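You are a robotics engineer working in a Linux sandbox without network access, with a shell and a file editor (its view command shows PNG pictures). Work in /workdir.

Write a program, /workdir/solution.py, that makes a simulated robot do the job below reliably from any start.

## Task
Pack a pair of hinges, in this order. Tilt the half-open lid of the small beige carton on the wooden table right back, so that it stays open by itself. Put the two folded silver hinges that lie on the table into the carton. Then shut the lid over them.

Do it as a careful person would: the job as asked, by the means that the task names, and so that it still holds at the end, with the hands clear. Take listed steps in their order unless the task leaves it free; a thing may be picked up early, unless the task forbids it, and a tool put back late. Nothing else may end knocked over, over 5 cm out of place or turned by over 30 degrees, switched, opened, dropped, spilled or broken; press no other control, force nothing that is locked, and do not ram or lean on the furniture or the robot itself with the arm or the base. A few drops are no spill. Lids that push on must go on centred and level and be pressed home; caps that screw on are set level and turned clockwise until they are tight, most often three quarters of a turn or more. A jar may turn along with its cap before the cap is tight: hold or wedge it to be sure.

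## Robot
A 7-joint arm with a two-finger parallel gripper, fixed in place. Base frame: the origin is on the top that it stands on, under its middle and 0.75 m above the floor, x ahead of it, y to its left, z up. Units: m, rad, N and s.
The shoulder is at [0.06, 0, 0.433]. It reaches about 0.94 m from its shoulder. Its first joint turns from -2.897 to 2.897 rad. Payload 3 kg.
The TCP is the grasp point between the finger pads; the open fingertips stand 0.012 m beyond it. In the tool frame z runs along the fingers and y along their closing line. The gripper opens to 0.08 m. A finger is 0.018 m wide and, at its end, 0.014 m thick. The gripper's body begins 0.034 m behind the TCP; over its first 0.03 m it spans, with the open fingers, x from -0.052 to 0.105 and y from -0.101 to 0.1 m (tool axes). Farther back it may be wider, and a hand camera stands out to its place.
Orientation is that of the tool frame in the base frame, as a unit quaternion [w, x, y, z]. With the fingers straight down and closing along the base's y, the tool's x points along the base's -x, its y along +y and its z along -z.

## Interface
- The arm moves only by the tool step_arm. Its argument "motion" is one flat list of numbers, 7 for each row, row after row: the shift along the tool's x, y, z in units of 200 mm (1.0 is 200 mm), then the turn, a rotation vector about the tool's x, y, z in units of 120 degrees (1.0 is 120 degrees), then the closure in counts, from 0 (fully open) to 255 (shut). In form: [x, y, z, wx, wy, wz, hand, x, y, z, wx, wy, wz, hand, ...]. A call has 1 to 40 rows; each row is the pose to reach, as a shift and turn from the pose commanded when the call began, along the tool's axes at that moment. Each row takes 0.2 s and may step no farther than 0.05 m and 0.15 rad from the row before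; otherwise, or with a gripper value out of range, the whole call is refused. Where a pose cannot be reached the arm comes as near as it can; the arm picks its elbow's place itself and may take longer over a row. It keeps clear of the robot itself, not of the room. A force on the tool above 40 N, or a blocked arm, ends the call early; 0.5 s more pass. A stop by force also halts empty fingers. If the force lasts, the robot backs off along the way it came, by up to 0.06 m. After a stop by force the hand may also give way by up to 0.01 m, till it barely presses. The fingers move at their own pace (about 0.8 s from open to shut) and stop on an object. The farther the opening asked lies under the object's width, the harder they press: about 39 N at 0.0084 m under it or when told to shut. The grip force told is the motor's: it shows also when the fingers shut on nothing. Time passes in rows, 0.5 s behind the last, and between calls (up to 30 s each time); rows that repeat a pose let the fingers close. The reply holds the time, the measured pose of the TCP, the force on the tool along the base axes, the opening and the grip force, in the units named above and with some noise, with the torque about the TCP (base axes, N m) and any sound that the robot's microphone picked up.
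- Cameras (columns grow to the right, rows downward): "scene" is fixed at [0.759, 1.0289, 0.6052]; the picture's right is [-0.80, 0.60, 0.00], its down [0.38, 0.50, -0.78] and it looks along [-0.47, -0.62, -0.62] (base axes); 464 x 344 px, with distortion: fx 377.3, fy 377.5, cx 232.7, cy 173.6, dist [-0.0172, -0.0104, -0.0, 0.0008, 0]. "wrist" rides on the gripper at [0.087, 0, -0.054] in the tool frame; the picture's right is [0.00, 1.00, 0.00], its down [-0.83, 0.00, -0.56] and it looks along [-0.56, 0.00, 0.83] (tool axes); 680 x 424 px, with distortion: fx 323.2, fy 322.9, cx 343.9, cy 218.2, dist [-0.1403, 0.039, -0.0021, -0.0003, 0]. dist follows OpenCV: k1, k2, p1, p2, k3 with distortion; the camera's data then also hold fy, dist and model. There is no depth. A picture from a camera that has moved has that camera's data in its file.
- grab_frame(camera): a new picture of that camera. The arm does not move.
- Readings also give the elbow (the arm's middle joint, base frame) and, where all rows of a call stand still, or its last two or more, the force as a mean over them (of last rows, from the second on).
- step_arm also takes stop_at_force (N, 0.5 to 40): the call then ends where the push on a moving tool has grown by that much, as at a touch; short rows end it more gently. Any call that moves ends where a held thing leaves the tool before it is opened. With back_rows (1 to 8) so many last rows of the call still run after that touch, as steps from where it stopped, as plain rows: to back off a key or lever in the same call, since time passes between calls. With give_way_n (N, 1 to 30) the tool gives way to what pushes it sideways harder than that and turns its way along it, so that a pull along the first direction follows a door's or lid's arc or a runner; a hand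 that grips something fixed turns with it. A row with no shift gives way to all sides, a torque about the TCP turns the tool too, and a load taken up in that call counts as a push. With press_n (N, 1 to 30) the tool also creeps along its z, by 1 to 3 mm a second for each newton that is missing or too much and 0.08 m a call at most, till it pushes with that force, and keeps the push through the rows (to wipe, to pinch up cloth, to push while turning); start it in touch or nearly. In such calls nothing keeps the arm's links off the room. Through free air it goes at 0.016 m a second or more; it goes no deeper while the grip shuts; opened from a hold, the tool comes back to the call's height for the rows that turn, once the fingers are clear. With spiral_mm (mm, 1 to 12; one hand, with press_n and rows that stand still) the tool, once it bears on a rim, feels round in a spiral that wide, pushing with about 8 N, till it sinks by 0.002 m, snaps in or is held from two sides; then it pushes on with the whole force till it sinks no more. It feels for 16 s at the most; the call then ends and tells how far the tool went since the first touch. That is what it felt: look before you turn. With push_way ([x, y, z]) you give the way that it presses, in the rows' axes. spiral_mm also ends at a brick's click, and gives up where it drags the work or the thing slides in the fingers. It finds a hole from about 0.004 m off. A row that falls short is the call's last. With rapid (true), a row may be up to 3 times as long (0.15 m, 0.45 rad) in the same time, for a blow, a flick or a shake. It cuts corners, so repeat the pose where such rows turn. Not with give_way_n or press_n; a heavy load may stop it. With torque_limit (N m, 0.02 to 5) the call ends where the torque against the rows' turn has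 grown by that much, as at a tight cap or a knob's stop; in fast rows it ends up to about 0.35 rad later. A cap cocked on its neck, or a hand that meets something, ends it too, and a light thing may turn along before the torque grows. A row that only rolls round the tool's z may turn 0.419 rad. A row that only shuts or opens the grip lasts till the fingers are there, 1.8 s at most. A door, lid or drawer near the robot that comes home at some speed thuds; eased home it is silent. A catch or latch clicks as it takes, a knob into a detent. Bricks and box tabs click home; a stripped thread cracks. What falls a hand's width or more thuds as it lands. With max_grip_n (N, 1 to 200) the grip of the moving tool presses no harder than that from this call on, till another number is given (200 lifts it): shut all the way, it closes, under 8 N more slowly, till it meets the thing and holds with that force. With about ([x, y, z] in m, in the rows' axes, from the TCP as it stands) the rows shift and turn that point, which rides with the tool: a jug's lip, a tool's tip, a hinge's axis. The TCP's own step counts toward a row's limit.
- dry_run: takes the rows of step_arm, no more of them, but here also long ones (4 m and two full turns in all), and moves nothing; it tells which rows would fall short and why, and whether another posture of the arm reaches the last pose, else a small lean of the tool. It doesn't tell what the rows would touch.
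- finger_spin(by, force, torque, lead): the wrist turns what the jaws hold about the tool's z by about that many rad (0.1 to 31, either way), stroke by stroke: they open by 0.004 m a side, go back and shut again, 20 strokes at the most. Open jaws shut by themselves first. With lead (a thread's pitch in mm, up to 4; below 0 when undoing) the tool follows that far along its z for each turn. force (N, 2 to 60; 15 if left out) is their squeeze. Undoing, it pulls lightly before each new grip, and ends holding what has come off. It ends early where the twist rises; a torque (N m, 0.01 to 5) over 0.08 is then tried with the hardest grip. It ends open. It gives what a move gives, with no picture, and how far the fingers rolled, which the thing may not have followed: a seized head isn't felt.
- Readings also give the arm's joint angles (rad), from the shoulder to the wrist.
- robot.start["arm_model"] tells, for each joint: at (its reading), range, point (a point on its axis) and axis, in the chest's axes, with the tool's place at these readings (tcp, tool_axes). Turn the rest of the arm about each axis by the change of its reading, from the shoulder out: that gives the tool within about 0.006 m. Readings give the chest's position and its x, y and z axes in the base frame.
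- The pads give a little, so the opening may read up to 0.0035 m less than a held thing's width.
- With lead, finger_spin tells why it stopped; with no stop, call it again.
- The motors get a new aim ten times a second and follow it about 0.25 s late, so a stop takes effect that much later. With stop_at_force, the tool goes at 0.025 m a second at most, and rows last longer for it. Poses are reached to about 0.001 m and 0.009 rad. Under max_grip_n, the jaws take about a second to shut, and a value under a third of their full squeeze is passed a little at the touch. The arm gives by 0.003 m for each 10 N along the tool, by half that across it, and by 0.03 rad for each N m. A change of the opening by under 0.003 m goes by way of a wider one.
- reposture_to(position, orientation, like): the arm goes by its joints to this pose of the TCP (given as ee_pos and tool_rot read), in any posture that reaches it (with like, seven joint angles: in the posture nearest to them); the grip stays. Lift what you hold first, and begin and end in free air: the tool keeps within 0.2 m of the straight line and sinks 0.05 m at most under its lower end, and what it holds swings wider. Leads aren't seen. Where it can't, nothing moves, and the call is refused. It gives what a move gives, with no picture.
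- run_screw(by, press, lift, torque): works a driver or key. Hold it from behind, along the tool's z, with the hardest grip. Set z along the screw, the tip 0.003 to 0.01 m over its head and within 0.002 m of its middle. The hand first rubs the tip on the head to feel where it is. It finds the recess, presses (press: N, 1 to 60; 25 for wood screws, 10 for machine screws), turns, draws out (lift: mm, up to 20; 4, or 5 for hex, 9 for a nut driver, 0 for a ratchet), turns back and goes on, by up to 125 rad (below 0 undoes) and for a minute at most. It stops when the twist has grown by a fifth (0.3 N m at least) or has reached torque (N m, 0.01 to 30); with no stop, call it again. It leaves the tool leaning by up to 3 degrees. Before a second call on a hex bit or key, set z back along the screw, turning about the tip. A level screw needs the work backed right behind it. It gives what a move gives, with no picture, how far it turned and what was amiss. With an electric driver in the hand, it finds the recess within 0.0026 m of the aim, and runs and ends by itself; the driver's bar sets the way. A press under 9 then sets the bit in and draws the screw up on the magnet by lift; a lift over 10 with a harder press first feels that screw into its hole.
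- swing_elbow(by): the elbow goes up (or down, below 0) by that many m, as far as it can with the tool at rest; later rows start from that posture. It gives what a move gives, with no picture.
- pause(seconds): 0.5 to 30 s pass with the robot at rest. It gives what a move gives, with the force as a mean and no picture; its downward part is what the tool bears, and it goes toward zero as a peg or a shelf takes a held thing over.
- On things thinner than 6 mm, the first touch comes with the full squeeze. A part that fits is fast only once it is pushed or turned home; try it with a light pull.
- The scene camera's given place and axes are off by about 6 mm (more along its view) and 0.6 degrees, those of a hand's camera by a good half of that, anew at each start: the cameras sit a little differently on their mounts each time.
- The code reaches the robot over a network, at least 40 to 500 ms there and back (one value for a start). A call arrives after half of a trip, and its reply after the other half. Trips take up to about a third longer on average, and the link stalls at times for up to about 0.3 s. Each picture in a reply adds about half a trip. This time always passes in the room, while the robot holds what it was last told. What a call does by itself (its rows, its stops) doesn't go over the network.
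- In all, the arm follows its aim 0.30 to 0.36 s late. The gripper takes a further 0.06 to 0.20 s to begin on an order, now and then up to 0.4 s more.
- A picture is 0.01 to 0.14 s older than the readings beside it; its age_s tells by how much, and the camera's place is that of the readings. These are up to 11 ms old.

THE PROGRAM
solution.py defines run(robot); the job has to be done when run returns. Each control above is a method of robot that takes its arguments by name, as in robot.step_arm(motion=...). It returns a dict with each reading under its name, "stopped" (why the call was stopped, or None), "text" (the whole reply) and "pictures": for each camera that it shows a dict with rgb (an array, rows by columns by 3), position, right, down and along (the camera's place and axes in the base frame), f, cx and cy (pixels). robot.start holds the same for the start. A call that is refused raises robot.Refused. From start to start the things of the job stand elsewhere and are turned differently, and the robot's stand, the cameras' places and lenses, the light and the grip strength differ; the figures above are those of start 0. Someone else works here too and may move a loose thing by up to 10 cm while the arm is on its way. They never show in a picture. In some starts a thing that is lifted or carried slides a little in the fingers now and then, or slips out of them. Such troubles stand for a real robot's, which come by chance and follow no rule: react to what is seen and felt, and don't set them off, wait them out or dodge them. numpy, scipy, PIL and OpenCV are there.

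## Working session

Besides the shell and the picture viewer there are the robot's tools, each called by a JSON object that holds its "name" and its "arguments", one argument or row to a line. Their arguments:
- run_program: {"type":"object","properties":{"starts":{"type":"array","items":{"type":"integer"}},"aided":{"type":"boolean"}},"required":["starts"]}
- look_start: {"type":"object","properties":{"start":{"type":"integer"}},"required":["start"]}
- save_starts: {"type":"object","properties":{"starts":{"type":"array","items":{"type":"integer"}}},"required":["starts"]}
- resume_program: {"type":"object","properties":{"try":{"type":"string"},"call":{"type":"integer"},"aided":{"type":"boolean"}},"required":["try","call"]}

Start 0 reads:
time: 0.0
ee_pos: [0.1144, 0.5042, 0.323]
tool_rot: [0.0, 0.0, 1.0, 0.0]
contact_force: [-0.8, 0.1, -1.2]
torque: [0.02, 0.0, 0.02]
gripper_width: 0.0799
gripper_force: 0.0
joint angles: [1.457, 0.028, 0.005, 2.339, 0.0, 0.775, 1.463]
elbow: [0.0691, 0.0896, 0.7471]
chest position: [0.0002, -0.0001, 0.433]
chest axes: [[1.0, 0.0002, 0.0], [-0.0002, 1.0, 0.0], [0.0, 0.0, 1.0]]
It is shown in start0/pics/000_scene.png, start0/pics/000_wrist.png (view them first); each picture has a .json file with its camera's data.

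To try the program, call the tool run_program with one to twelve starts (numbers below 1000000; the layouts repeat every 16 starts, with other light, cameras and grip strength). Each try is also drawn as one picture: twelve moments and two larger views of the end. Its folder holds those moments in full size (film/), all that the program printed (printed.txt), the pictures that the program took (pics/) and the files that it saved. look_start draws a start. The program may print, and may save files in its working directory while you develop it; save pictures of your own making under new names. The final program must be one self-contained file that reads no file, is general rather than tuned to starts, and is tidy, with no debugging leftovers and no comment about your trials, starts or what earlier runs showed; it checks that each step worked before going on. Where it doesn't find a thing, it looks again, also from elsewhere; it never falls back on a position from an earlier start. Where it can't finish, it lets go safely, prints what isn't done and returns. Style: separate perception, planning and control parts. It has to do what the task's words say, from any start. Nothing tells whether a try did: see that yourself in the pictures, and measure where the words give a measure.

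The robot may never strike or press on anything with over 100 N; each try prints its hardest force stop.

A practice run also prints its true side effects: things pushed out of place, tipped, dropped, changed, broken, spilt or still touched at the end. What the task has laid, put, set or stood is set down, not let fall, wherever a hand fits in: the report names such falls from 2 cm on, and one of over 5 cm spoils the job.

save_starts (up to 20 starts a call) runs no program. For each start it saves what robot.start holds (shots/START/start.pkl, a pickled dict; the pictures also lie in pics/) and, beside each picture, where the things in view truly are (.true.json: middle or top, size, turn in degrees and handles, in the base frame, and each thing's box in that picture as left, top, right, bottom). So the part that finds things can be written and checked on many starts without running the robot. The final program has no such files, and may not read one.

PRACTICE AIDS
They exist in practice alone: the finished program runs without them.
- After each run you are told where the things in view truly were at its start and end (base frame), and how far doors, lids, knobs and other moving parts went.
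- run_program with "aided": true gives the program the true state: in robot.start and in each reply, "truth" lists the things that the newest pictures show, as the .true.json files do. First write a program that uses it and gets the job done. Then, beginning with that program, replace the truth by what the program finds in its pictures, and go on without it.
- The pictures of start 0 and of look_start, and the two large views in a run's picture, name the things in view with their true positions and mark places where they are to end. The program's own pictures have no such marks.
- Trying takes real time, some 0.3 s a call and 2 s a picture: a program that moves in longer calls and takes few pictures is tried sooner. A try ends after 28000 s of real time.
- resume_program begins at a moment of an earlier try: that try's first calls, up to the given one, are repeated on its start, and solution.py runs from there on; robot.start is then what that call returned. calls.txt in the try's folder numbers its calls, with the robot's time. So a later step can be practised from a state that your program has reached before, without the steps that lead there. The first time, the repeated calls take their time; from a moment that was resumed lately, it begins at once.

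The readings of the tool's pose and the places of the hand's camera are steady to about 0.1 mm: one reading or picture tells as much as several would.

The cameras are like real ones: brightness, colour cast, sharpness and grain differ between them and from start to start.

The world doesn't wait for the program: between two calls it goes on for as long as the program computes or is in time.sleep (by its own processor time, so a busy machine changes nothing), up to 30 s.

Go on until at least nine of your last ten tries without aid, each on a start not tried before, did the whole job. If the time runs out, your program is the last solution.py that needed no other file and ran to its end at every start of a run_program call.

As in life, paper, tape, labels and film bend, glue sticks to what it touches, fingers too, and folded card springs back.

```bash
cd /workdir; ls -laR . | head -50; cat start0/pics/*.json; nproc; free -g; python3 -V; python3 -c "import numpy, scipy, cv2, PIL; print(numpy.__version__, scipy.__version__, cv2.__version__, PIL.__version__)"; pip list 2>/dev/null
```

```text
.:
total 16
drwxr-xr-x  4 agent agent 4096 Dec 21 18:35 .
drwxr-xr-x 22 root  root  4096 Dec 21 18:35 ..
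drwxr-xr-x  2 agent agent 4096 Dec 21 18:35 pics
drwxr-xr-x  3 agent agent 4096 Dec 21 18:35 start0

./pics:
total 8
drwxr-xr-x 2 agent agent 4096 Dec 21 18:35 .
drwxr-xr-x 4 agent agent 4096 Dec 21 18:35 ..

./start0:
total 12
drwxr-xr-x 3 agent agent 4096 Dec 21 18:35 .
drwxr-xr-x 4 agent agent 4096 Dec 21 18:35 ..
drwxr-xr-x 2 agent agent 4096 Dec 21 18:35 pics

./start0/pics:
total 640
drwxr-xr-x 2 agent agent   4096 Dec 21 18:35 .
drwxr-xr-x 3 agent agent   4096 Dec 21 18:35 ..
-rw-r--r-- 1 agent agent    273 Jan  1  1970 000_scene.json
-rw-r--r-- 1 agent agent 225008 Jan  1  1970 000_scene.png
-rw-r--r-- 1 agent agent    272 Jan  1  1970 000_wrist.json
-rw-r--r-- 1 agent agent 410203 Jan  1  1970 000_wrist.png
{"position": [0.759, 1.0289, 0.6052], "right": [-0.7963, 0.6048, 0.0], "down": [0.3778, 0.4974, -0.781], "along": [-0.4724, -0.6219, -0.6245], "f": 377.3, "cx": 232.7, "cy": 173.6, "fy": 377.5, "dist": [-0.0172, -0.0104, -0.0, 0.0008, 0], "model": "radial", "age_s": 0.032}{"position": [0.0292, 0.5036, 0.3764], "right": [-0.0004, 1.0, 0.0004], "down": [0.826, 0.0002, 0.5637], "along": [0.5637, 0.0006, -0.826], "f": 323.2, "cx": 343.9, "cy": 218.2, "fy": 322.9, "dist": [-0.1403, 0.039, -0.0021, -0.0003, 0], "model": "radial", "age_s": 0.024}2
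               total        used        free      shared  buff/cache   available
Mem:               3           0           3           0           0           3
Swap:              0           0           0
Python 3.13.15
2.3.5 1.16.1 4.12.0 12.3.0
```

View /workdir/start0/pics/000_scene.png

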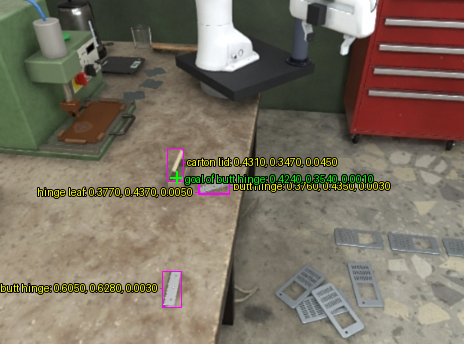

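View /workdir/start0/pics/000_wrist.png

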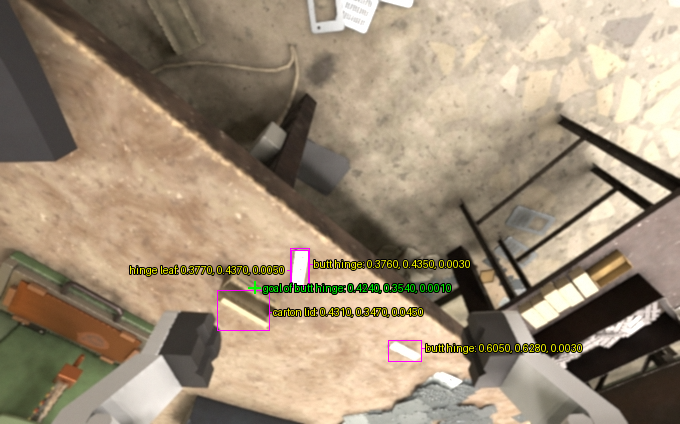

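{"name": "save_starts", "arguments": {
  "starts": [0,1,2,3,4,5,6,7,8,9,10,11,12,13,14,15]
}}

```text
shots/0: start.pkl, pics/000_scene.true.json, pics/000_wrist.true.json
shots/1: start.pkl, pics/000_scene.true.json, pics/000_wrist.true.json
shots/2: start.pkl, pics/000_scene.true.json, pics/000_wrist.true.json
shots/3: start.pkl, pics/000_scene.true.json, pics/000_wrist.true.json
shots/4: start.pkl, pics/000_scene.true.json, pics/000_wrist.true.json
shots/5: start.pkl, pics/000_scene.true.json, pics/000_wrist.true.json
shots/6: start.pkl, pics/000_scene.true.json, pics/000_wrist.true.json
shots/7: start.pkl, pics/000_scene.true.json, pics/000_wrist.true.json
shots/8: start.pkl, pics/000_scene.true.json, pics/000_wrist.true.json
shots/9: start.pkl, pics/000_scene.true.json, pics/000_wrist.true.json
shots/10: start.pkl, pics/000_scene.true.json, pics/000_wrist.true.json
shots/11: start.pkl, pics/000_scene.true.json, pics/000_wrist.true.json
shots/12: start.pkl, pics/000_scene.true.json, pics/000_wrist.true.json
shots/13: start.pkl, pics/000_scene.true.json, pics/000_wrist.true.json
shots/14: start.pkl, pics/000_scene.true.json, pics/000_wrist.true.json
shots/15: start.pkl, pics/000_scene.true.json, pics/000_wrist.true.json
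```

```bash
cd /workdir; ls -R shots/0; cat shots/0/pics/*.true.json; echo; python3 -c "
import pickle
d=pickle.load(open('shots/0/start.pkl','rb'))
for k,v in d.items():
    if k=='pictures':
        for c,p in v.items():
            print(c,{a:(b if a!='rgb' else b.shape) for a,b in p.items()})
    else: print(k,v)
"
```

```text
shots/0:
pics
start.pkl

shots/0/pics:
000_scene.json
000_scene.png
000_scene.true.json
000_wrist.json
000_wrist.png
000_wrist.true.json
{"time_s": 0.0, "things": [{"name": "carton lid", "centre": [0.431, 0.347, 0.045], "handles": [[0.426, 0.351, 0.059]], "moves": "turns", "axis": [0.71, 0.71, 0.0], "pivot": [0.436, 0.341, 0.027], "now": 65.0, "shut_open": [0.0, 150.0], "box": [167, 148, 183, 181]}, {"name": "butt hinge", "centre": [0.605, 0.628, 0.003], "size": [0.022, 0.075, 0.005], "yaw": -40.0, "tilt": 0, "foot_top_z": [0.0, 0.005], "box": [162, 271, 181, 307]}, {"name": "hinge carton", "top": [0.424, 0.354, 0.001], "size": [0.091, 0.031], "yaw": -135.0}, {"name": "butt hinge", "centre": [0.376, 0.435, 0.003], "size": [0.022, 0.075, 0.005], "yaw": -101.0, "tilt": 0, "foot_top_z": [0.0, 0.005], "box": [198, 179, 229, 194]}, {"name": "hinge leaf", "centre": [0.377, 0.437, 0.005], "moves": "turns", "axis": [-0.98, 0.19, 0.0], "pivot": [0.375, 0.427, 0.003], "now": 180.0, "shut_open": [180.0, 0.0], "box": [199, 179, 229, 193]}]}{"time_s": 0.0, "things": [{"name": "carton lid", "centre": [0.431, 0.347, 0.045], "handles": [[0.426, 0.351, 0.059]], "moves": "turns", "axis": [0.71, 0.71, 0.0], "pivot": [0.436, 0.341, 0.027], "now": 65.0, "shut_open": [0.0, 150.0], "box": [217, 290, 269, 330]}, {"name": "butt hinge", "centre": [0.605, 0.628, 0.003], "size": [0.022, 0.075, 0.005], "yaw": -40.0, "tilt": 0, "foot_top_z": [0.0, 0.005], "box": [388, 340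, 421, 361]}, {"name": "hinge carton", "top": [0.424, 0.354, 0.001], "size": [0.091, 0.031], "yaw": -135.0}, {"name": "butt hinge", "centre": [0.376, 0.435, 0.003], "size": [0.022, 0.075, 0.005], "yaw": -101.0, "tilt": 0, "foot_top_z": [0.0, 0.005], "box": [290, 248, 309, 285]}, {"name": "hinge leaf", "centre": [0.377, 0.437, 0.005], "moves": "turns", "axis": [-0.98, 0.19, 0.0], "pivot": [0.375, 0.427, 0.003], "now": 180.0, "shut_open": [180.0, 0.0], "box": [291, 250, 308, 287]}]}
stopped None
text time: 0.0
ee_pos: [0.1144, 0.5042, 0.323]
tool_rot: [0.0, 0.0, 1.0, 0.0]
contact_force: [-0.8, 0.1, -1.2]
torque: [0.02, 0.0, 0.02]
gripper_width: 0.0799
gripper_force: 0.0
joint angles: [1.457, 0.028, 0.005, 2.339, 0.0, 0.775, 1.463]
elbow: [0.0691, 0.0896, 0.7471]
chest position: [0.0002, -0.0001, 0.433]
chest axes: [[1.0, 0.0002, 0.0], [-0.0002, 1.0, 0.0], [0.0, 0.0, 1.0]]
time 0.0
ee_pos [0.1144, 0.5042, 0.323]
tool_rot [0.0, 0.0, 1.0, 0.0]
contact_force [-0.8, 0.1, -1.2]
torque [0.02, 0.0, 0.02]
gripper_width 0.0799
gripper_force 0.0
joint angles [1.457, 0.028, 0.005, 2.339, 0.0, 0.775, 1.463]
elbow [0.0691, 0.0896, 0.7471]
chest position [0.0002, -0.0001, 0.433]
chest axes [[1.0, 0.0002, 0.0], [-0.0002, 1.0, 0.0], [0.0, 0.0, 1.0]]
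scene {'position': array([0.759 , 1.0289, 0.6052]), 'right': array([-0.7963,  0.6048,  0.    ]), 'down': array([ 0.3778,  0.4974, -0.781 ]), 'along': array([-0.4724, -0.6219, -0.6245]), 'f': 377.3, 'cx': 232.7, 'cy': 173.6, 'fy': 377.5, 'dist': array([-0.0172, -0.0104, -0.    ,  0.0008,  0.    ]), 'model': 'radial', 'age_s': 0.032, 'rgb': (344, 464, 3)}
wrist {'position': array([0.0292, 0.5036, 0.3764]), 'right': array([-4.e-04,  1.e+00,  4.e-04]), 'down': array([8.260e-01, 2.000e-04, 5.637e-01]), 'along': array([ 5.637e-01,  6.000e-04, -8.260e-01]), 'f': 323.2, 'cx': 343.9, 'cy': 218.2, 'fy': 322.9, 'dist': array([-0.1403,  0.039 , -0.0021, -0.0003,  0.    ]), 'model': 'radial', 'age_s': 0.024, 'rgb': (424, 680, 3)}
arm_model {'at': [1.4577, 0.02793, 0.00524, 2.33822, -0.00035, 0.77545, 1.46293], 'range': [[-2.86234, 2.86234], [-1.72788, 1.72788], [-2.86234, 2.86234], [0.10472, 3.03687], [-2.86234, 2.86234], [-0.57596, 3.12414], [-3.64774, 2.07694]], 'point': [[0.06, 0.0, 0.0], [0.06, 0.0, 0.0], [0.061, 0.0088, 0.3159], [0.0699, 0.0907, 0.3136], [0.1051, 0.4166, 0.0971], [0.1051, 0.4166, 0.0971], [0.1146, 0.5041, -0.0099]], 'axis': [[0.0, 0.0, 1.0], [-0.9936, 0.1128, 0.0], [0.0031, 0.0277, 0.9996], [-0.9942, 0.1076, 0.0001], [0.0752, 0.6959, -0.7141], [-0.9942, 0.1074, 0.0], [0.0, 0.0, -1.0]], 'slides': [False, False, False, False, False, False, False], 'tcp': [0.1146, 0.5041, -0.1099], 'tool_axes': [[-1.0, -0.0002, 0.0], [-0.0002, 1.0, 0.0], [0.0, 0.0, -1.0]]}
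```

```bash
cd /workdir; for i in $(seq 0 15); do echo "== $i"; python3 -c "
import json,pickle
d=pickle.load(open('shots/$i/start.pkl','rb'))
print(d['ee_pos'],d['tool_rot'], d['pictures']['scene']['position'])
seen={}
for c in ['scene','wrist']:
    t=json.load(open('shots/$i/pics/000_%s.true.json'%c))
    print(c,json.dumps(t))
"; done
```

```text
== 0
[0.1144, 0.5042, 0.323] [0.0, 0.0, 1.0, 0.0] [0.759  1.0289 0.6052]
scene {"time_s": 0.0, "things": [{"name": "carton lid", "centre": [0.431, 0.347, 0.045], "handles": [[0.426, 0.351, 0.059]], "moves": "turns", "axis": [0.71, 0.71, 0.0], "pivot": [0.436, 0.341, 0.027], "now": 65.0, "shut_open": [0.0, 150.0], "box": [167, 148, 183, 181]}, {"name": "butt hinge", "centre": [0.605, 0.628, 0.003], "size": [0.022, 0.075, 0.005], "yaw": -40.0, "tilt": 0, "foot_top_z": [0.0, 0.005], "box": [162, 271, 181, 307]}, {"name": "hinge carton", "top": [0.424, 0.354, 0.001], "size": [0.091, 0.031], "yaw": -135.0}, {"name": "butt hinge", "centre": [0.376, 0.435, 0.003], "size": [0.022, 0.075, 0.005], "yaw": -101.0, "tilt": 0, "foot_top_z": [0.0, 0.005], "box": [198, 179, 229, 194]}, {"name": "hinge leaf", "centre": [0.377, 0.437, 0.005], "moves": "turns", "axis": [-0.98, 0.19, 0.0], "pivot": [0.375, 0.427, 0.003], "now": 180.0, "shut_open": [180.0, 0.0], "box": [199, 179, 229, 193]}]}
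wrist {"time_s": 0.0, "things": [{"name": "carton lid", "centre": [0.431, 0.347, 0.045], "handles": [[0.426, 0.351, 0.059]], "moves": "turns", "axis": [0.71, 0.71, 0.0], "pivot": [0.436, 0.341, 0.027], "now": 65.0, "shut_open": [0.0, 150.0], "box": [217, 290, 269, 330]}, {"name": "butt hinge", "centre": [0.605, 0.628, 0.003], "size": [0.022, 0.075, 0.005], "yaw": -40.0, "tilt": 0, "foot_top_z": [0.0, 0.005], "box": [388, 340, 421, 361]}, {"name": "hinge carton", "top": [0.424, 0.354, 0.001], "size": [0.091, 0.031], "yaw": -135.0}, {"name": "butt hinge", "centre": [0.376, 0.435, 0.003], "size": [0.022, 0.075, 0.005], "yaw": -101.0, "tilt": 0, "foot_top_z": [0.0, 0.005], "box": [290, 248, 309, 285]}, {"name": "hinge leaf", "centre": [0.377, 0.437, 0.005], "moves": "turns", "axis": [-0.98, 0.19, 0.0], "pivot": [0.375, 0.427, 0.003], "now": 180.0, "shut_open": [180.0, 0.0], "box": [291, 250, 308, 287]}]}
== 1
[0.4768, 0.2694, 0.3114] [0.0, 0.0, 1.0, 0.0] [0.334  0.9691 0.553 ]
scene {"time_s": 0.0, "things": [{"name": "carton lid", "centre": [0.395, 0.312, 0.045], "handles": [[0.391, 0.316, 0.059]], "moves": "turns", "axis": [0.71, 0.71, 0.0], "pivot": [0.401, 0.306, 0.027], "now": 65.0, "shut_open": [0.0, 150.0], "box": [199, 181, 243, 212]}, {"name": "butt hinge", "centre": [0.561, 0.489, 0.003], "size": [0.022, 0.075, 0.005], "yaw": 66.0, "tilt": 0, "foot_top_z": [0.0, 0.005], "box": [88, 271, 133, 294]}, {"name": "hinge carton", "top": [0.389, 0.318, 0.001], "size": [0.091, 0.031], "yaw": -135.0}, {"name": "butt hinge", "centre": [0.27, 0.301, 0.003], "size": [0.022, 0.075, 0.005], "yaw": 125.0, "tilt": 0, "foot_top_z": [0.0, 0.005], "box": [270, 206, 308, 223]}, {"name": "hinge carton", "centre": [0.389, 0.318, 0.014], "size": [0.095, 0.034, 0.027], "yaw": -135.0, "tilt":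 0, "foot_top_z": [0.0, 0.027], "box": [199, 192, 251, 233]}, {"name": "twin electrodes", "centre": [0.525, -0.03, 0.135], "moves": "slides", "axis": [0.0, 0.0, -1.0], "now": -0.0, "shut_open": [0.0, 0.031], "box": [169, 58, 190, 104]}, {"name": "hinge leaf", "centre": [0.271, 0.299, 0.005], "moves": "turns", "axis": [0.82, 0.58, 0.0], "pivot": [0.265, 0.308, 0.003], "now": 180.0, "shut_open": [180.0, 0.0], "box": [270, 202, 307, 221]}, {"name": "hinge leaf", "centre": [0.56, 0.487, 0.005], "moves": "turns", "axis": [0.91, -0.41, 0.0], "pivot": [0.564, 0.496, 0.003], "now": 180.0, "shut_open": [180.0, 0.0], "box": [89, 267, 133, 291]}, {"name": "welding shuttle", "centre": [0.472, -0.033, 0.028], "handles": [[0.396, 0.043, 0.027]], "moves": "slides", "axis": [-0.71, 0.71, 0.0], "now": 0.0, "shut_open": [0.0, 0.105], "box": [142, 90, 260, 146]}]}
wrist {"time_s": 0.0, "things": [{"name": "carton lid", "centre": [0.395, 0.312, 0.045], "handles": [[0.391, 0.316, 0.059]], "moves": "turns", "axis": [0.71, 0.71, 0.0], "pivot": [0.401, 0.306, 0.027], "now": 65.0, "shut_open": [0.0, 150.0], "box": [354, -14, 438, 59]}, {"name": "butt hinge", "centre": [0.561, 0.489, 0.003], "size": [0.022, 0.075, 0.005], "yaw": 66.0, "tilt": 0, "foot_top_z": [0.0, 0.005], "box": [491, 137, 542, 195]}, {"name": "hinge carton", "top": [0.389, 0.318, 0.001], "size": [0.091, 0.031], "yaw": -135.0}, {"name": "butt hinge", "centre": [0.27, 0.301, 0.003], "size": [0.022, 0.075, 0.005], "yaw": 125.0, "tilt": 0, "foot_top_z": [0.0, 0.005]}, {"name": "hinge carton", "centre": [0.389, 0.318, 0.014], "size": [0.095, 0.034, 0.027], "yaw": -135.0, "tilt": 0, "foot_top_z": [0.0, 0.027], "box": [353, -14, 445, 57]}, {"name": "twin electrodes", "centre": [0.525, -0.03, 0.135], "moves": "slides", "axis": [0.0, 0.0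, -1.0], "now": -0.0, "shut_open": [0.0, 0.031], "box": [-7, 151, 75, 223]}, {"name": "hinge leaf", "centre": [0.271, 0.299, 0.005], "moves": "turns", "axis": [0.82, 0.58, 0.0], "pivot": [0.265, 0.308, 0.003], "now": 180.0, "shut_open": [180.0, 0.0]}, {"name": "hinge leaf", "centre": [0.56, 0.487, 0.005], "moves": "turns", "axis": [0.91, -0.41, 0.0], "pivot": [0.564, 0.496, 0.003], "now": 180.0, "shut_open": [180.0, 0.0], "box": [492, 138, 541, 194]}, {"name": "welding shuttle", "centre": [0.472, -0.033, 0.028], "handles": [[0.396, 0.043, 0.027]], "moves": "slides", "axis": [-0.71, 0.71, 0.0], "now": 0.0, "shut_open": [0.0, 0.105], "box": [-8, -10, 206, 214]}]}
== 2
[0.181, 0.3958, 0.2612] [0.0, 0.0, 1.0, 0.0] [0.861  0.2768 0.7683]
scene {"time_s": 0.0, "things": [{"name": "carton lid", "centre": [0.501, 0.418, 0.045], "handles": [[0.497, 0.422, 0.059]], "moves": "turns", "axis": [0.71, 0.71, 0.0], "pivot": [0.507, 0.412, 0.027], "now": 65.0, "shut_open": [0.0, 150.0], "box": [243, 253, 294, 293]}, {"name": "butt hinge", "centre": [0.545, 0.572, 0.003], "size": [0.022, 0.075, 0.005], "yaw": 128.0, "tilt": 0, "foot_top_z": [0.0, 0.005], "box": [333, 271, 374, 304]}, {"name": "hinge carton", "top": [0.495, 0.424, 0.001], "size": [0.091, 0.031], "yaw": -135.0}, {"name": "butt hinge", "centre": [0.262, 0.278, 0.003], "size": [0.022, 0.075, 0.005], "yaw": 22.0, "tilt": 0, "foot_top_z": [0.0, 0.005], "box": [156, 188, 192, 207]}, {"name": "hinge leaf", "centre": [0.26, 0.277, 0.005], "moves": "turns", "axis": [0.37, -0.93, 0.0], "pivot": [0.269, 0.281, 0.003], "now": 180.0, "shut_open": [180.0, 0.0], "box": [156, 183, 191, 205]}, {"name": "hinge carton", "centre": [0.495, 0.424, 0.014], "size": [0.095, 0.034, 0.027], "yaw": -135.0, "tilt": 0, "foot_top_z": [0.0, 0.027], "box":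 [243, 267, 297, 299]}]}
wrist {"time_s": 0.0, "things": [{"name": "carton lid", "centre": [0.501, 0.418, 0.045], "handles": [[0.497, 0.422, 0.059]], "moves": "turns", "axis": [0.71, 0.71, 0.0], "pivot": [0.507, 0.412, 0.027], "now": 65.0, "shut_open": [0.0, 150.0], "box": [334, 328, 388, 369]}, {"name": "butt hinge", "centre": [0.545, 0.572, 0.003], "size": [0.022, 0.075, 0.005], "yaw": 128.0, "tilt": 0, "foot_top_z": [0.0, 0.005], "box": [437, 326, 461, 343]}, {"name": "hinge carton", "top": [0.495, 0.424, 0.001], "size": [0.091, 0.031], "yaw": -135.0}, {"name": "butt hinge", "centre": [0.262, 0.278, 0.003], "size": [0.022, 0.075, 0.005], "yaw": 22.0, "tilt": 0, "foot_top_z": [0.0, 0.005], "box": [207, 168, 273, 207]}, {"name": "hinge leaf", "centre": [0.26, 0.277, 0.005], "moves": "turns", "axis": [0.37, -0.93, 0.0], "pivot": [0.269, 0.281, 0.003], "now": 180.0, "shut_open": [180.0, 0.0], "box": [205, 169, 270, 205]}, {"name": "hinge carton", "centre": [0.495, 0.424, 0.014], "size": [0.095, 0.034, 0.027], "yaw": -135.0, "tilt": 0, "foot_top_z": [0.0, 0.027], "box": [334, 302, 396, 354]}]}
== 3
[0.2801, 0.4132, 0.2894] [0.0, 0.0, 1.0, 0.0] [ 0.7217 -0.1254  0.5888]
scene {"time_s": 0.0, "things": [{"name": "carton lid", "centre": [0.431, 0.347, 0.045], "handles": [[0.426, 0.351, 0.059]], "moves": "turns", "axis": [0.71, 0.71, 0.0], "pivot": [0.436, 0.341, 0.027], "now": 65.0, "shut_open": [0.0, 150.0], "box": [208, 239, 265, 267]}, {"name": "butt hinge", "centre": [0.609, 0.51, 0.003], "size": [0.022, 0.075, 0.005], "yaw": -57.0, "tilt": 0, "foot_top_z": [0.0, 0.005], "box": [346, 250, 391, 258]}, {"name": "hinge carton", "top": [0.424, 0.354, 0.001], "size": [0.091, 0.031], "yaw": -135.0}, {"name": "butt hinge", "centre": [0.353, 0.452, 0.003], "size": [0.022, 0.075,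 0.005], "yaw": 149.0, "tilt": 0, "foot_top_z": [0.0, 0.005], "box": [212, 211, 251, 230]}, {"name": "hinge leaf", "centre": [0.354, 0.451, 0.005], "moves": "turns", "axis": [0.51, 0.86, 0.0], "pivot": [0.346, 0.456, 0.003], "now": 180.0, "shut_open": [180.0, 0.0], "box": [213, 211, 251, 228]}, {"name": "hinge carton", "centre": [0.424, 0.354, 0.014], "size": [0.095, 0.034, 0.027], "yaw": -135.0, "tilt": 0, "foot_top_z": [0.0, 0.027], "box": [206, 252, 265, 278]}, {"name": "hinge leaf", "centre": [0.608, 0.511, 0.005], "moves": "turns", "axis": [-0.84, -0.54, 0.0], "pivot": [0.613, 0.503, 0.003], "now": 180.0, "shut_open": [180.0, 0.0], "box": [347, 248, 390, 258]}]}
wrist {"time_s": 0.0, "things": [{"name": "carton lid", "centre": [0.431, 0.347, 0.045], "handles": [[0.426, 0.351, 0.059]], "moves": "turns", "axis": [0.71, 0.71, 0.0], "pivot": [0.436, 0.341, 0.027], "now": 65.0, "shut_open": [0.0, 150.0], "box": [257, 215, 323, 270]}, {"name": "butt hinge", "centre": [0.609, 0.51, 0.003], "size": [0.022, 0.075, 0.005], "yaw": -57.0, "tilt": 0, "foot_top_z": [0.0, 0.005], "box": [387, 295, 420, 327]}, {"name": "hinge carton", "top": [0.424, 0.354, 0.001], "size": [0.091, 0.031], "yaw": -135.0}, {"name": "butt hinge", "centre": [0.353, 0.452, 0.003], "size": [0.022, 0.075, 0.005], "yaw": 149.0, "tilt": 0, "foot_top_z": [0.0, 0.005], "box": [347, 144, 410, 182]}, {"name": "hinge leaf", "centre": [0.354, 0.451, 0.005], "moves": "turns", "axis": [0.51, 0.86, 0.0], "pivot": [0.346, 0.456, 0.003], "now": 180.0, "shut_open": [180.0, 0.0], "box": [347, 148, 408, 190]}, {"name": "hinge carton", "centre": [0.424, 0.354, 0.014], "size": [0.095, 0.034, 0.027], "yaw": -135.0, "tilt": 0, "foot_top_z": [0.0, 0.027], "box": [257, 186, 335, 257]}, {"name": "hinge leaf", "centre": [0.608, 0.511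, 0.005], "moves": "turns", "axis": [-0.84, -0.54, 0.0], "pivot": [0.613, 0.503, 0.003], "now": 180.0, "shut_open": [180.0, 0.0], "box": [390, 297, 421, 326]}]}
== 4
[0.4817, 0.057, 0.2716] [0.0, 0.0, 1.0, 0.0] [-0.1954  0.3834  0.7018]
scene {"time_s": 0.0, "things": [{"name": "carton lid", "centre": [0.431, 0.347, 0.045], "handles": [[0.426, 0.351, 0.059]], "moves": "turns", "axis": [0.71, 0.71, 0.0], "pivot": [0.436, 0.341, 0.027], "now": 65.0, "shut_open": [0.0, 150.0], "box": [158, 201, 202, 225]}, {"name": "butt hinge", "centre": [0.506, 0.396, 0.003], "size": [0.022, 0.075, 0.005], "yaw": -115.0, "tilt": 0, "foot_top_z": [0.0, 0.005], "box": [142, 193, 163, 220]}, {"name": "hinge carton", "top": [0.424, 0.354, 0.001], "size": [0.091, 0.031], "yaw": -135.0}, {"name": "butt hinge", "centre": [0.28, 0.111, 0.003], "size": [0.022, 0.075, 0.005], "yaw": 45.0, "tilt": 0, "foot_top_z": [0.0, 0.005], "box": [304, 246, 330, 279]}, {"name": "twin electrodes", "centre": [0.561, 0.005, 0.135], "moves": "slides", "axis": [0.0, 0.0, -1.0], "now": -0.0, "shut_open": [0.0, 0.031], "box": [310, 100, 331, 142]}, {"name": "welding shuttle", "centre": [0.507, 0.002, 0.028], "handles": [[0.431, 0.078, 0.027]], "moves": "slides", "axis": [-0.71, 0.71, 0.0], "now": 0.0, "shut_open": [0.0, 0.105], "box": [262, 131, 393, 208]}, {"name": "bench welder main switch", "centre": [0.479, -0.149, 0.106], "handles": [[0.473, -0.144, 0.105]], "moves": "turns", "axis": [0.71, -0.71, 0.0], "pivot": [0.488, -0.158, 0.105], "now": 0.0, "shut_open": [0.0, 90.0], "box": [394, 127, 412, 148]}, {"name": "bench welder heat dial", "centre": [0.43, -0.197, 0.106], "handles": [[0.425, -0.192, 0.105]], "moves": "turns", "axis": [0.71, -0.71, 0.0], "pivot": [0.44, -0.206, 0.105], "now": 0.0, "shut_open": [-50.0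, 50.0], "box": [426, 137, 439, 158]}, {"name": "bench welder weld button", "centre": [0.474, -0.247, 0.211], "moves": "slides", "axis": [0.0, 0.0, -1.0], "now": -0.0, "shut_open": [0.0, 0.005], "box": [447, 82, 469, 97]}, {"name": "hinge leaf", "centre": [0.279, 0.11, 0.005], "moves": "turns", "axis": [0.71, -0.71, 0.0], "pivot": [0.286, 0.117, 0.003], "now": 180.0, "shut_open": [180.0, 0.0], "box": [306, 246, 331, 278]}, {"name": "steel flap blank", "centre": [0.318, -0.141, 0.001], "size": [0.066, 0.074, 0.001], "yaw": -114.0, "tilt": 0, "foot_top_z": [0.0, 0.001], "box": [408, 209, 445, 239]}, {"name": "hinge carton", "centre": [0.424, 0.354, 0.014], "size": [0.095, 0.034, 0.027], "yaw": -135.0, "tilt": 0, "foot_top_z": [0.0, 0.027], "box": [153, 208, 202, 246]}, {"name": "hinge leaf", "centre": [0.507, 0.397, 0.005], "moves": "turns", "axis": [-0.9, 0.43, 0.0], "pivot": [0.503, 0.388, 0.003], "now": 180.0, "shut_open": [180.0, 0.0], "box": [142, 192, 161, 218]}]}
wrist {"time_s": 0.0, "things": [{"name": "carton lid", "centre": [0.431, 0.347, 0.045], "handles": [[0.426, 0.351, 0.059]], "moves": "turns", "axis": [0.71, 0.71, 0.0], "pivot": [0.436, 0.341, 0.027], "now": 65.0, "shut_open": [0.0, 150.0], "box": [630, 19, 694, 114]}, {"name": "butt hinge", "centre": [0.506, 0.396, 0.003], "size": [0.022, 0.075, 0.005], "yaw": -115.0, "tilt": 0, "foot_top_z": [0.0, 0.005], "box": [610, 111, 668, 170]}, {"name": "hinge carton", "top": [0.424, 0.354, 0.001], "size": [0.091, 0.031], "yaw": -135.0}, {"name": "butt hinge", "centre": [0.28, 0.111, 0.003], "size": [0.022, 0.075, 0.005], "yaw": 45.0, "tilt": 0, "foot_top_z": [0.0, 0.005]}, {"name": "twin electrodes", "centre": [0.561, 0.005, 0.135], "moves": "slides", "axis": [0.0, 0.0, -1.0], "now": -0.0, "shut_open": [0.0, 0.031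], "box": [253, 200, 315, 280]}, {"name": "welding shuttle", "centre": [0.507, 0.002, 0.028], "handles": [[0.431, 0.078, 0.027]], "moves": "slides", "axis": [-0.71, 0.71, 0.0], "now": 0.0, "shut_open": [0.0, 0.105], "box": [134, -13, 426, 255]}, {"name": "bench welder main switch", "centre": [0.479, -0.149, 0.106], "handles": [[0.473, -0.144, 0.105]], "moves": "turns", "axis": [0.71, -0.71, 0.0], "pivot": [0.488, -0.158, 0.105], "now": 0.0, "shut_open": [0.0, 90.0], "box": [51, 122, 110, 176]}, {"name": "bench welder heat dial", "centre": [0.43, -0.197, 0.106], "handles": [[0.425, -0.192, 0.105]], "moves": "turns", "axis": [0.71, -0.71, 0.0], "pivot": [0.44, -0.206, 0.105], "now": 0.0, "shut_open": [-50.0, 50.0], "box": [-6, 60, 28, 117]}, {"name": "bench welder weld button", "centre": [0.474, -0.247, 0.211], "moves": "slides", "axis": [0.0, 0.0, -1.0], "now": -0.0, "shut_open": [0.0, 0.005]}, {"name": "hinge leaf", "centre": [0.279, 0.11, 0.005], "moves": "turns", "axis": [0.71, -0.71, 0.0], "pivot": [0.286, 0.117, 0.003], "now": 180.0, "shut_open": [180.0, 0.0]}, {"name": "steel flap blank", "centre": [0.318, -0.141, 0.001], "size": [0.066, 0.074, 0.001], "yaw": -114.0, "tilt": 0, "foot_top_z": [0.0, 0.001]}, {"name": "hinge carton", "centre": [0.424, 0.354, 0.014], "size": [0.095, 0.034, 0.027], "yaw": -135.0, "tilt": 0, "foot_top_z": [0.0, 0.027], "box": [608, -1, 682, 113]}, {"name": "hinge leaf", "centre": [0.507, 0.397, 0.005], "moves": "turns", "axis": [-0.9, 0.43, 0.0], "pivot": [0.503, 0.388, 0.003], "now": 180.0, "shut_open": [180.0, 0.0], "box": [613, 111, 680, 172]}]}
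< truncated lines 21-51 >
...05], "box": [183, 128, 304, 184]}, {"name": "bench welder counter reset button", "centre": [0.097, -0.446, 0.107], "moves": "slides", "axis": [0.0, -1.0, 0.0], "now": -0.0, "shut_open": [0.0, 0.003], "box": [317, 88, 324, 95]}, {"name": "steel flap blank", "centre": [0.125, -0.325, 0.001], "size": [0.066, 0.074, 0.001], "yaw": -159.0, "tilt": 0, "foot_top_z": [0.0, 0.001], "box": [313, 140, 349, 160]}, {"name": "steel flap blank", "centre": [0.026, -0.292, 0.001], "size": [0.066, 0.074, 0.001], "yaw": 167.0, "tilt": 0, "foot_top_z": [0.0, 0.001], "box": [354, 140, 388, 157]}, {"name": "hinge leaf", "centre": [0.301, 0.009, 0.005], "moves": "turns", "axis": [0.72, 0.69, 0.0], "pivot": [0.294, 0.016, 0.003], "now": 180.0, "shut_open": [180.0, 0.0], "box": [342, 239, 359, 268]}, {"name": "hinge carton", "centre": [0.55, -0.05, 0.014], "size": [0.095, 0.034, 0.027], "yaw": 180.0, "tilt": 0, "foot_top_z": [0.0, 0.027], "box": [188, 248, 245, 287]}, {"name": "steel flap blank", "centre": [-0.08, -0.312, 0.001], "size": [0.066, 0.074, 0.001], "yaw": -142.0, "tilt": 0, "foot_top_z": [0.0, 0.001], "box": [382, 128, 415, 146]}]}
wrist {"time_s": 0.0, "things": [{"name": "carton lid", "centre": [0.55, -0.059, 0.045], "handles": [[0.55, -0.053, 0.059]], "moves": "turns", "axis": [1.0, 0.0, 0.0], "pivot": [0.55, -0.067, 0.027], "now": 65.0, "shut_open": [0.0, 150.0], "box": [517, 295, 548, 336]}, {"name": "butt hinge", "centre": [0.742, -0.14, 0.003], "size": [0.022, 0.075, 0.005], "yaw": 163.0, "tilt": 0, "foot_top_z": [0.0, 0.005], "box": [412, 370, 455, 381]}, {"name": "hinge carton", "top": [0.55, -0.05, 0.001], "size": [0.091, 0.031], "yaw": 180.0}, {"name": "butt hinge", "centre": [0.3, 0.01, 0.003], "size": [0.022, 0.075, 0.005], "yaw": 134.0, "tilt":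 0, "foot_top_z": [0.0, 0.005], "box": [618, 106, 659, 171]}, {"name": "twin electrodes", "centre": [0.4, -0.393, 0.135], "moves": "slides", "axis": [0.0, 0.0, -1.0], "now": -0.0, "shut_open": [0.0, 0.031], "box": [202, 256, 266, 347]}, {"name": "bench welder main switch", "centre": [0.233, -0.444, 0.106], "handles": [[0.233, -0.437, 0.105]], "moves": "turns", "axis": [0.0, -1.0, 0.0], "pivot": [0.233, -0.457, 0.105], "now": 0.0, "shut_open": [0.0, 90.0], "box": [63, 56, 150, 123]}, {"name": "bench welder heat dial", "centre": [0.165, -0.444, 0.106], "handles": [[0.165, -0.437, 0.105]], "moves": "turns", "axis": [0.0, -1.0, 0.0], "pivot": [0.165, -0.457, 0.105], "now": 0.0, "shut_open": [-50.0, 50.0]}, {"name": "welding shuttle", "centre": [0.36, -0.357, 0.028], "handles": [[0.36, -0.25, 0.027]], "moves": "slides", "axis": [0.0, 1.0, 0.0], "now": 0.0, "shut_open": [0.0, 0.105], "box": [175, 58, 402, 297]}, {"name": "bench welder counter reset button", "centre": [0.097, -0.446, 0.107], "moves": "slides", "axis": [0.0, -1.0, 0.0], "now": -0.0, "shut_open": [0.0, 0.003]}, {"name": "steel flap blank", "centre": [0.125, -0.325, 0.001], "size": [0.066, 0.074, 0.001], "yaw": -159.0, "tilt": 0, "foot_top_z": [0.0, 0.001]}, {"name": "steel flap blank", "centre": [0.026, -0.292, 0.001], "size": [0.066, 0.074, 0.001], "yaw": 167.0, "tilt": 0, "foot_top_z": [0.0, 0.001]}, {"name": "hinge leaf", "centre": [0.301, 0.009, 0.005], "moves": "turns", "axis": [0.72, 0.69, 0.0], "pivot": [0.294, 0.016, 0.003], "now": 180.0, "shut_open": [180.0, 0.0], "box": [620, 109, 656, 171]}, {"name": "hinge carton", "centre": [0.55, -0.05, 0.014], "size": [0.095, 0.034, 0.027], "yaw": 180.0, "tilt": 0, "foot_top_z": [0.0, 0.027], "box": [505, 281, 548, 311]}, {"name": "steel flap blank", "centre": [-0.08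, -0.312, 0.001], "size": [0.066, 0.074, 0.001], "yaw": -142.0, "tilt": 0, "foot_top_z": [0.0, 0.001]}]}
== 13
[0.5191, -0.0076, 0.3451] [0.0, 0.0, 1.0, 0.0] [0.865  0.8059 0.6224]
scene {"time_s": 0.0, "things": [{"name": "carton lid", "centre": [0.431, 0.347, 0.045], "handles": [[0.426, 0.351, 0.059]], "moves": "turns", "axis": [0.71, 0.71, 0.0], "pivot": [0.436, 0.341, 0.027], "now": 65.0, "shut_open": [0.0, 150.0], "box": [255, 185, 267, 220]}, {"name": "butt hinge", "centre": [0.602, 0.493, 0.003], "size": [0.022, 0.075, 0.005], "yaw": -2.0, "tilt": 0, "foot_top_z": [0.0, 0.005], "box": [226, 280, 257, 309]}, {"name": "hinge carton", "top": [0.424, 0.354, 0.001], "size": [0.091, 0.031], "yaw": -135.0}, {"name": "butt hinge", "centre": [0.375, 0.407, 0.003], "size": [0.022, 0.075, 0.005], "yaw": 109.0, "tilt": 0, "foot_top_z": [0.0, 0.005], "box": [282, 211, 303, 230]}, {"name": "twin electrodes", "centre": [0.561, 0.005, 0.135], "moves": "slides", "axis": [0.0, 0.0, -1.0], "now": -0.0, "shut_open": [0.0, 0.031], "box": [134, 115, 155, 148]}, {"name": "bench welder weld button", "centre": [0.474, -0.247, 0.211], "moves": "slides", "axis": [0.0, 0.0, -1.0], "now": -0.0, "shut_open": [0.0, 0.005]}, {"name": "bench welder main switch", "centre": [0.479, -0.149, 0.106], "handles": [[0.473, -0.144, 0.105]], "moves": "turns", "axis": [0.71, -0.71, 0.0], "pivot": [0.488, -0.158, 0.105], "now": 0.0, "shut_open": [0.0, 90.0]}, {"name": "welding shuttle", "centre": [0.507, 0.002, 0.028], "handles": [[0.431, 0.078, 0.027]], "moves": "slides", "axis": [-0.71, 0.71, 0.0], "now": 0.0, "shut_open": [0.0, 0.105], "box": [124, 126, 205, 181]}, {"name": "bench welder heat dial", "centre": [0.43, -0.197, 0.106], "handles": [[0.425, -0.192, 0.105]], "moves": "turns", "axis": [0.71, -0.71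, 0.0], "pivot": [0.439, -0.206, 0.105], "now": 0.0, "shut_open": [-50.0, 50.0], "box": [157, 90, 160, 103]}, {"name": "bench welder counter reset button", "centre": [0.384, -0.247, 0.107], "moves": "slides", "axis": [0.71, -0.71, 0.0], "now": -0.0, "shut_open": [0.0, 0.003], "box": [156, 84, 162, 90]}, {"name": "steel flap blank", "centre": [0.318, -0.141, 0.001], "size": [0.066, 0.074, 0.001], "yaw": -114.0, "tilt": 0, "foot_top_z": [0.0, 0.001], "box": [183, 116, 206, 127]}]}
wrist {"time_s": 0.0, "things": [{"name": "carton lid", "centre": [0.431, 0.347, 0.045], "handles": [[0.426, 0.351, 0.059]], "moves": "turns", "axis": [0.71, 0.71, 0.0], "pivot": [0.436, 0.341, 0.027], "now": 65.0, "shut_open": [0.0, 150.0], "box": [647, -2, 695, 65]}, {"name": "butt hinge", "centre": [0.602, 0.493, 0.003], "size": [0.022, 0.075, 0.005], "yaw": -2.0, "tilt": 0, "foot_top_z": [0.0, 0.005], "box": [650, 152, 694, 169]}, {"name": "hinge carton", "top": [0.424, 0.354, 0.001], "size": [0.091, 0.031], "yaw": -135.0}, {"name": "butt hinge", "centre": [0.375, 0.407, 0.003], "size": [0.022, 0.075, 0.005], "yaw": 109.0, "tilt": 0, "foot_top_z": [0.0, 0.005]}, {"name": "twin electrodes", "centre": [0.561, 0.005, 0.135], "moves": "slides", "axis": [0.0, 0.0, -1.0], "now": -0.0, "shut_open": [0.0, 0.031], "box": [355, 129, 383, 158]}, {"name": "bench welder weld button", "centre": [0.474, -0.247, 0.211], "moves": "slides", "axis": [0.0, 0.0, -1.0], "now": -0.0, "shut_open": [0.0, 0.005], "box": [-7, 85, 17, 139]}, {"name": "bench welder main switch", "centre": [0.479, -0.149, 0.106], "handles": [[0.473, -0.144, 0.105]], "moves": "turns", "axis": [0.71, -0.71, 0.0], "pivot": [0.488, -0.158, 0.105], "now": 0.0, "shut_open": [0.0, 90.0], "box": [160, 54, 209, 99]}, {"name": "welding shuttle", "centre":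 [0.507, 0.002, 0.028], "handles": [[0.431, 0.078, 0.027]], "moves": "slides", "axis": [-0.71, 0.71, 0.0], "now": 0.0, "shut_open": [0.0, 0.105], "box": [216, -11, 468, 179]}, {"name": "bench welder heat dial", "centre": [0.43, -0.197, 0.106], "handles": [[0.425, -0.192, 0.105]], "moves": "turns", "axis": [0.71, -0.71, 0.0], "pivot": [0.439, -0.206, 0.105], "now": 0.0, "shut_open": [-50.0, 50.0], "box": [91, -4, 147, 48]}, {"name": "bench welder counter reset button", "centre": [0.384, -0.247, 0.107], "moves": "slides", "axis": [0.71, -0.71, 0.0], "now": -0.0, "shut_open": [0.0, 0.003]}, {"name": "steel flap blank", "centre": [0.318, -0.141, 0.001], "size": [0.066, 0.074, 0.001], "yaw": -114.0, "tilt": 0, "foot_top_z": [0.0, 0.001]}]}
== 14
[0.4105, -0.0008, 0.2803] [0.0, 0.0, 1.0, 0.0] [-0.2755  0.331   0.6484]
scene {"time_s": 0.0, "things": [{"name": "carton lid", "centre": [0.395, 0.312, 0.045], "handles": [[0.391, 0.316, 0.059]], "moves": "turns", "axis": [0.71, 0.71, 0.0], "pivot": [0.401, 0.306, 0.027], "now": 65.0, "shut_open": [0.0, 150.0], "box": [183, 203, 224, 232]}, {"name": "butt hinge", "centre": [0.474, 0.501, 0.003], "size": [0.022, 0.075, 0.005], "yaw": 9.0, "tilt": 0, "foot_top_z": [0.0, 0.005], "box": [94, 207, 131, 221]}, {"name": "hinge carton", "top": [0.389, 0.318, 0.001], "size": [0.091, 0.031], "yaw": -135.0}, {"name": "butt hinge", "centre": [0.335, 0.179, 0.003], "size": [0.022, 0.075, 0.005], "yaw": -145.0, "tilt": 0, "foot_top_z": [0.0, 0.005], "box": [257, 241, 291, 262]}, {"name": "twin electrodes", "centre": [0.525, -0.03, 0.135], "moves": "slides", "axis": [0.0, 0.0, -1.0], "now": -0.0, "shut_open": [0.0, 0.031], "box": [344, 118, 367, 163]}, {"name": "bench welder main switch", "centre": [0.443, -0.184, 0.106], "handles": [[0.438, -0.179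, 0.105]], "moves": "turns", "axis": [0.71, -0.71, 0.0], "pivot": [0.452, -0.193, 0.105], "now": 0.0, "shut_open": [0.0, 90.0]}, {"name": "welding shuttle", "centre": [0.472, -0.033, 0.028], "handles": [[0.396, 0.043, 0.027]], "moves": "slides", "axis": [-0.71, 0.71, 0.0], "now": 0.0, "shut_open": [0.0, 0.105], "box": [292, 152, 429, 234]}, {"name": "bench welder heat dial", "centre": [0.395, -0.232, 0.106], "handles": [[0.39, -0.227, 0.105]], "moves": "turns", "axis": [0.71, -0.71, 0.0], "pivot": [0.404, -0.241, 0.105], "now": 0.0, "shut_open": [-50.0, 50.0]}, {"name": "hinge leaf", "centre": [0.336, 0.18, 0.005], "moves": "turns", "axis": [-0.58, 0.82, 0.0], "pivot": [0.328, 0.174, 0.003], "now": 180.0, "shut_open": [180.0, 0.0], "box": [257, 237, 290, 260]}, {"name": "steel flap blank", "centre": [0.283, -0.177, 0.001], "size": [0.066, 0.074, 0.001], "yaw": -114.0, "tilt": 0, "foot_top_z": [0.0, 0.001]}, {"name": "hinge carton", "centre": [0.389, 0.318, 0.014], "size": [0.095, 0.034, 0.027], "yaw": -135.0, "tilt": 0, "foot_top_z": [0.0, 0.027], "box": [177, 212, 224, 252]}]}
wrist {"time_s": 0.0, "things": [{"name": "carton lid", "centre": [0.395, 0.312, 0.045], "handles": [[0.391, 0.316, 0.059]], "moves": "turns", "axis": [0.71, 0.71, 0.0], "pivot": [0.401, 0.306, 0.027], "now": 65.0, "shut_open": [0.0, 150.0], "box": [626, 72, 693, 151]}, {"name": "butt hinge", "centre": [0.474, 0.501, 0.003], "size": [0.022, 0.075, 0.005], "yaw": 9.0, "tilt": 0, "foot_top_z": [0.0, 0.005]}, {"name": "hinge carton", "top": [0.389, 0.318, 0.001], "size": [0.091, 0.031], "yaw": -135.0}, {"name": "butt hinge", "centre": [0.335, 0.179, 0.003], "size": [0.022, 0.075, 0.005], "yaw": -145.0, "tilt": 0, "foot_top_z": [0.0, 0.005], "box": [491, -6, 575, 70]}, {"name": "twin electrodes", "centre":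 [0.525, -0.03, 0.135], "moves": "slides", "axis": [0.0, 0.0, -1.0], "now": -0.0, "shut_open": [0.0, 0.031], "box": [281, 227, 338, 306]}, {"name": "bench welder main switch", "centre": [0.443, -0.184, 0.106], "handles": [[0.438, -0.179, 0.105]], "moves": "turns", "axis": [0.71, -0.71, 0.0], "pivot": [0.452, -0.193, 0.105], "now": 0.0, "shut_open": [0.0, 90.0], "box": [96, 156, 149, 207]}, {"name": "welding shuttle", "centre": [0.472, -0.033, 0.028], "handles": [[0.396, 0.043, 0.027]], "moves": "slides", "axis": [-0.71, 0.71, 0.0], "now": 0.0, "shut_open": [0.0, 0.105], "box": [168, 24, 437, 274]}, {"name": "bench welder heat dial", "centre": [0.395, -0.232, 0.106], "handles": [[0.39, -0.227, 0.105]], "moves": "turns", "axis": [0.71, -0.71, 0.0], "pivot": [0.404, -0.241, 0.105], "now": 0.0, "shut_open": [-50.0, 50.0], "box": [15, 102, 79, 157]}, {"name": "hinge leaf", "centre": [0.336, 0.18, 0.005], "moves": "turns", "axis": [-0.58, 0.82, 0.0], "pivot": [0.328, 0.174, 0.003], "now": 180.0, "shut_open": [180.0, 0.0], "box": [494, -1, 579, 71]}, {"name": "steel flap blank", "centre": [0.283, -0.177, 0.001], "size": [0.066, 0.074, 0.001], "yaw": -114.0, "tilt": 0, "foot_top_z": [0.0, 0.001], "box": [108, -8, 178, 28]}, {"name": "hinge carton", "centre": [0.389, 0.318, 0.014], "size": [0.095, 0.034, 0.027], "yaw": -135.0, "tilt": 0, "foot_top_z": [0.0, 0.027], "box": [606, 50, 671, 148]}]}
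== 15
[0.5152, 0.1168, 0.3118] [0.0, 0.0, 1.0, 0.0] [1.1738 0.141  0.6017]
scene {"time_s": 0.0, "things": [{"name": "carton lid", "centre": [0.55, -0.059, 0.045], "handles": [[0.55, -0.053, 0.059]], "moves": "turns", "axis": [1.0, 0.0, 0.0], "pivot": [0.55, -0.067, 0.027], "now": 65.0, "shut_open": [0.0, 150.0], "box": [188, 160, 207, 197]}, {"name": "butt hinge", "centre": [0.809, 0.026, 0.003], "size": [0.022, 0.075, 0.005], "yaw": 161.0, "tilt": 0, "foot_top_z": [0.0, 0.005], "box": [188, 280, 229, 308]}, {"name": "hinge carton", "top": [0.55, -0.05, 0.001], "size": [0.091, 0.031], "yaw": 180.0}, {"name": "butt hinge", "centre": [0.272, -0.017, 0.003], "size": [0.022, 0.075, 0.005], "yaw": 76.0, "tilt": 0, "foot_top_z": [0.0, 0.005], "box": [229, 121, 246, 136]}, {"name": "hinge carton", "centre": [0.55, -0.05, 0.014], "size": [0.095, 0.034, 0.027], "yaw": 180.0, "tilt": 0, "foot_top_z": [0.0, 0.027], "box": [188, 170, 214, 207]}, {"name": "hinge leaf", "centre": [0.272, -0.019, 0.005], "moves": "turns", "axis": [0.97, -0.24, 0.0], "pivot": [0.274, -0.009, 0.003], "now": 180.0, "shut_open": [180.0, 0.0], "box": [229, 120, 244, 135]}, {"name": "hinge leaf", "centre": [0.81, 0.025, 0.005], "moves": "turns", "axis": [0.32, 0.95, 0.0], "pivot": [0.801, 0.029, 0.003], "now": 180.0, "shut_open": [180.0, 0.0], "box": [188, 280, 228, 307]}]}
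wrist {"time_s": 0.0, "things": [{"name": "carton lid", "centre": [0.55, -0.059, 0.045], "handles": [[0.55, -0.053, 0.059]], "moves": "turns", "axis": [1.0, 0.0, 0.0], "pivot": [0.55, -0.067, 0.027], "now": 65.0, "shut_open": [0.0, 150.0], "box": [160, 99, 196, 194]}, {"name": "butt hinge", "centre": [0.809, 0.026, 0.003], "size": [0.022, 0.075, 0.005], "yaw": 161.0, "tilt": 0, "foot_top_z": [0.0, 0.005], "box": [263, 280, 309, 297]}, {"name": "hinge carton", "top": [0.55, -0.05, 0.001], "size": [0.091, 0.031], "yaw": 180.0}, {"name": "butt hinge", "centre": [0.272, -0.017, 0.003], "size": [0.022, 0.075, 0.005], "yaw": 76.0, "tilt": 0, "foot_top_z": [0.0, 0.005]}, {"name": "hinge carton", "centre": [0.55, -0.05, 0.014], "size": [0.095, 0.034, 0.027], "yaw": 180.0, "tilt": 0, "foot_top_z": [0.0, 0.027], "box": [162, 92, 223, 181]}, {"name": "hinge leaf", "centre": [0.272, -0.019, 0.005], "moves": "turns", "axis": [0.97, -0.24, 0.0], "pivot": [0.274, -0.009, 0.003], "now": 180.0, "shut_open": [180.0, 0.0]}, {"name": "hinge leaf", "centre": [0.81, 0.025, 0.005], "moves": "turns", "axis": [0.32, 0.95, 0.0], "pivot": [0.801, 0.029, 0.003], "now": 180.0, "shut_open": [180.0, 0.0], "box": [260, 283, 309, 302]}]}
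```

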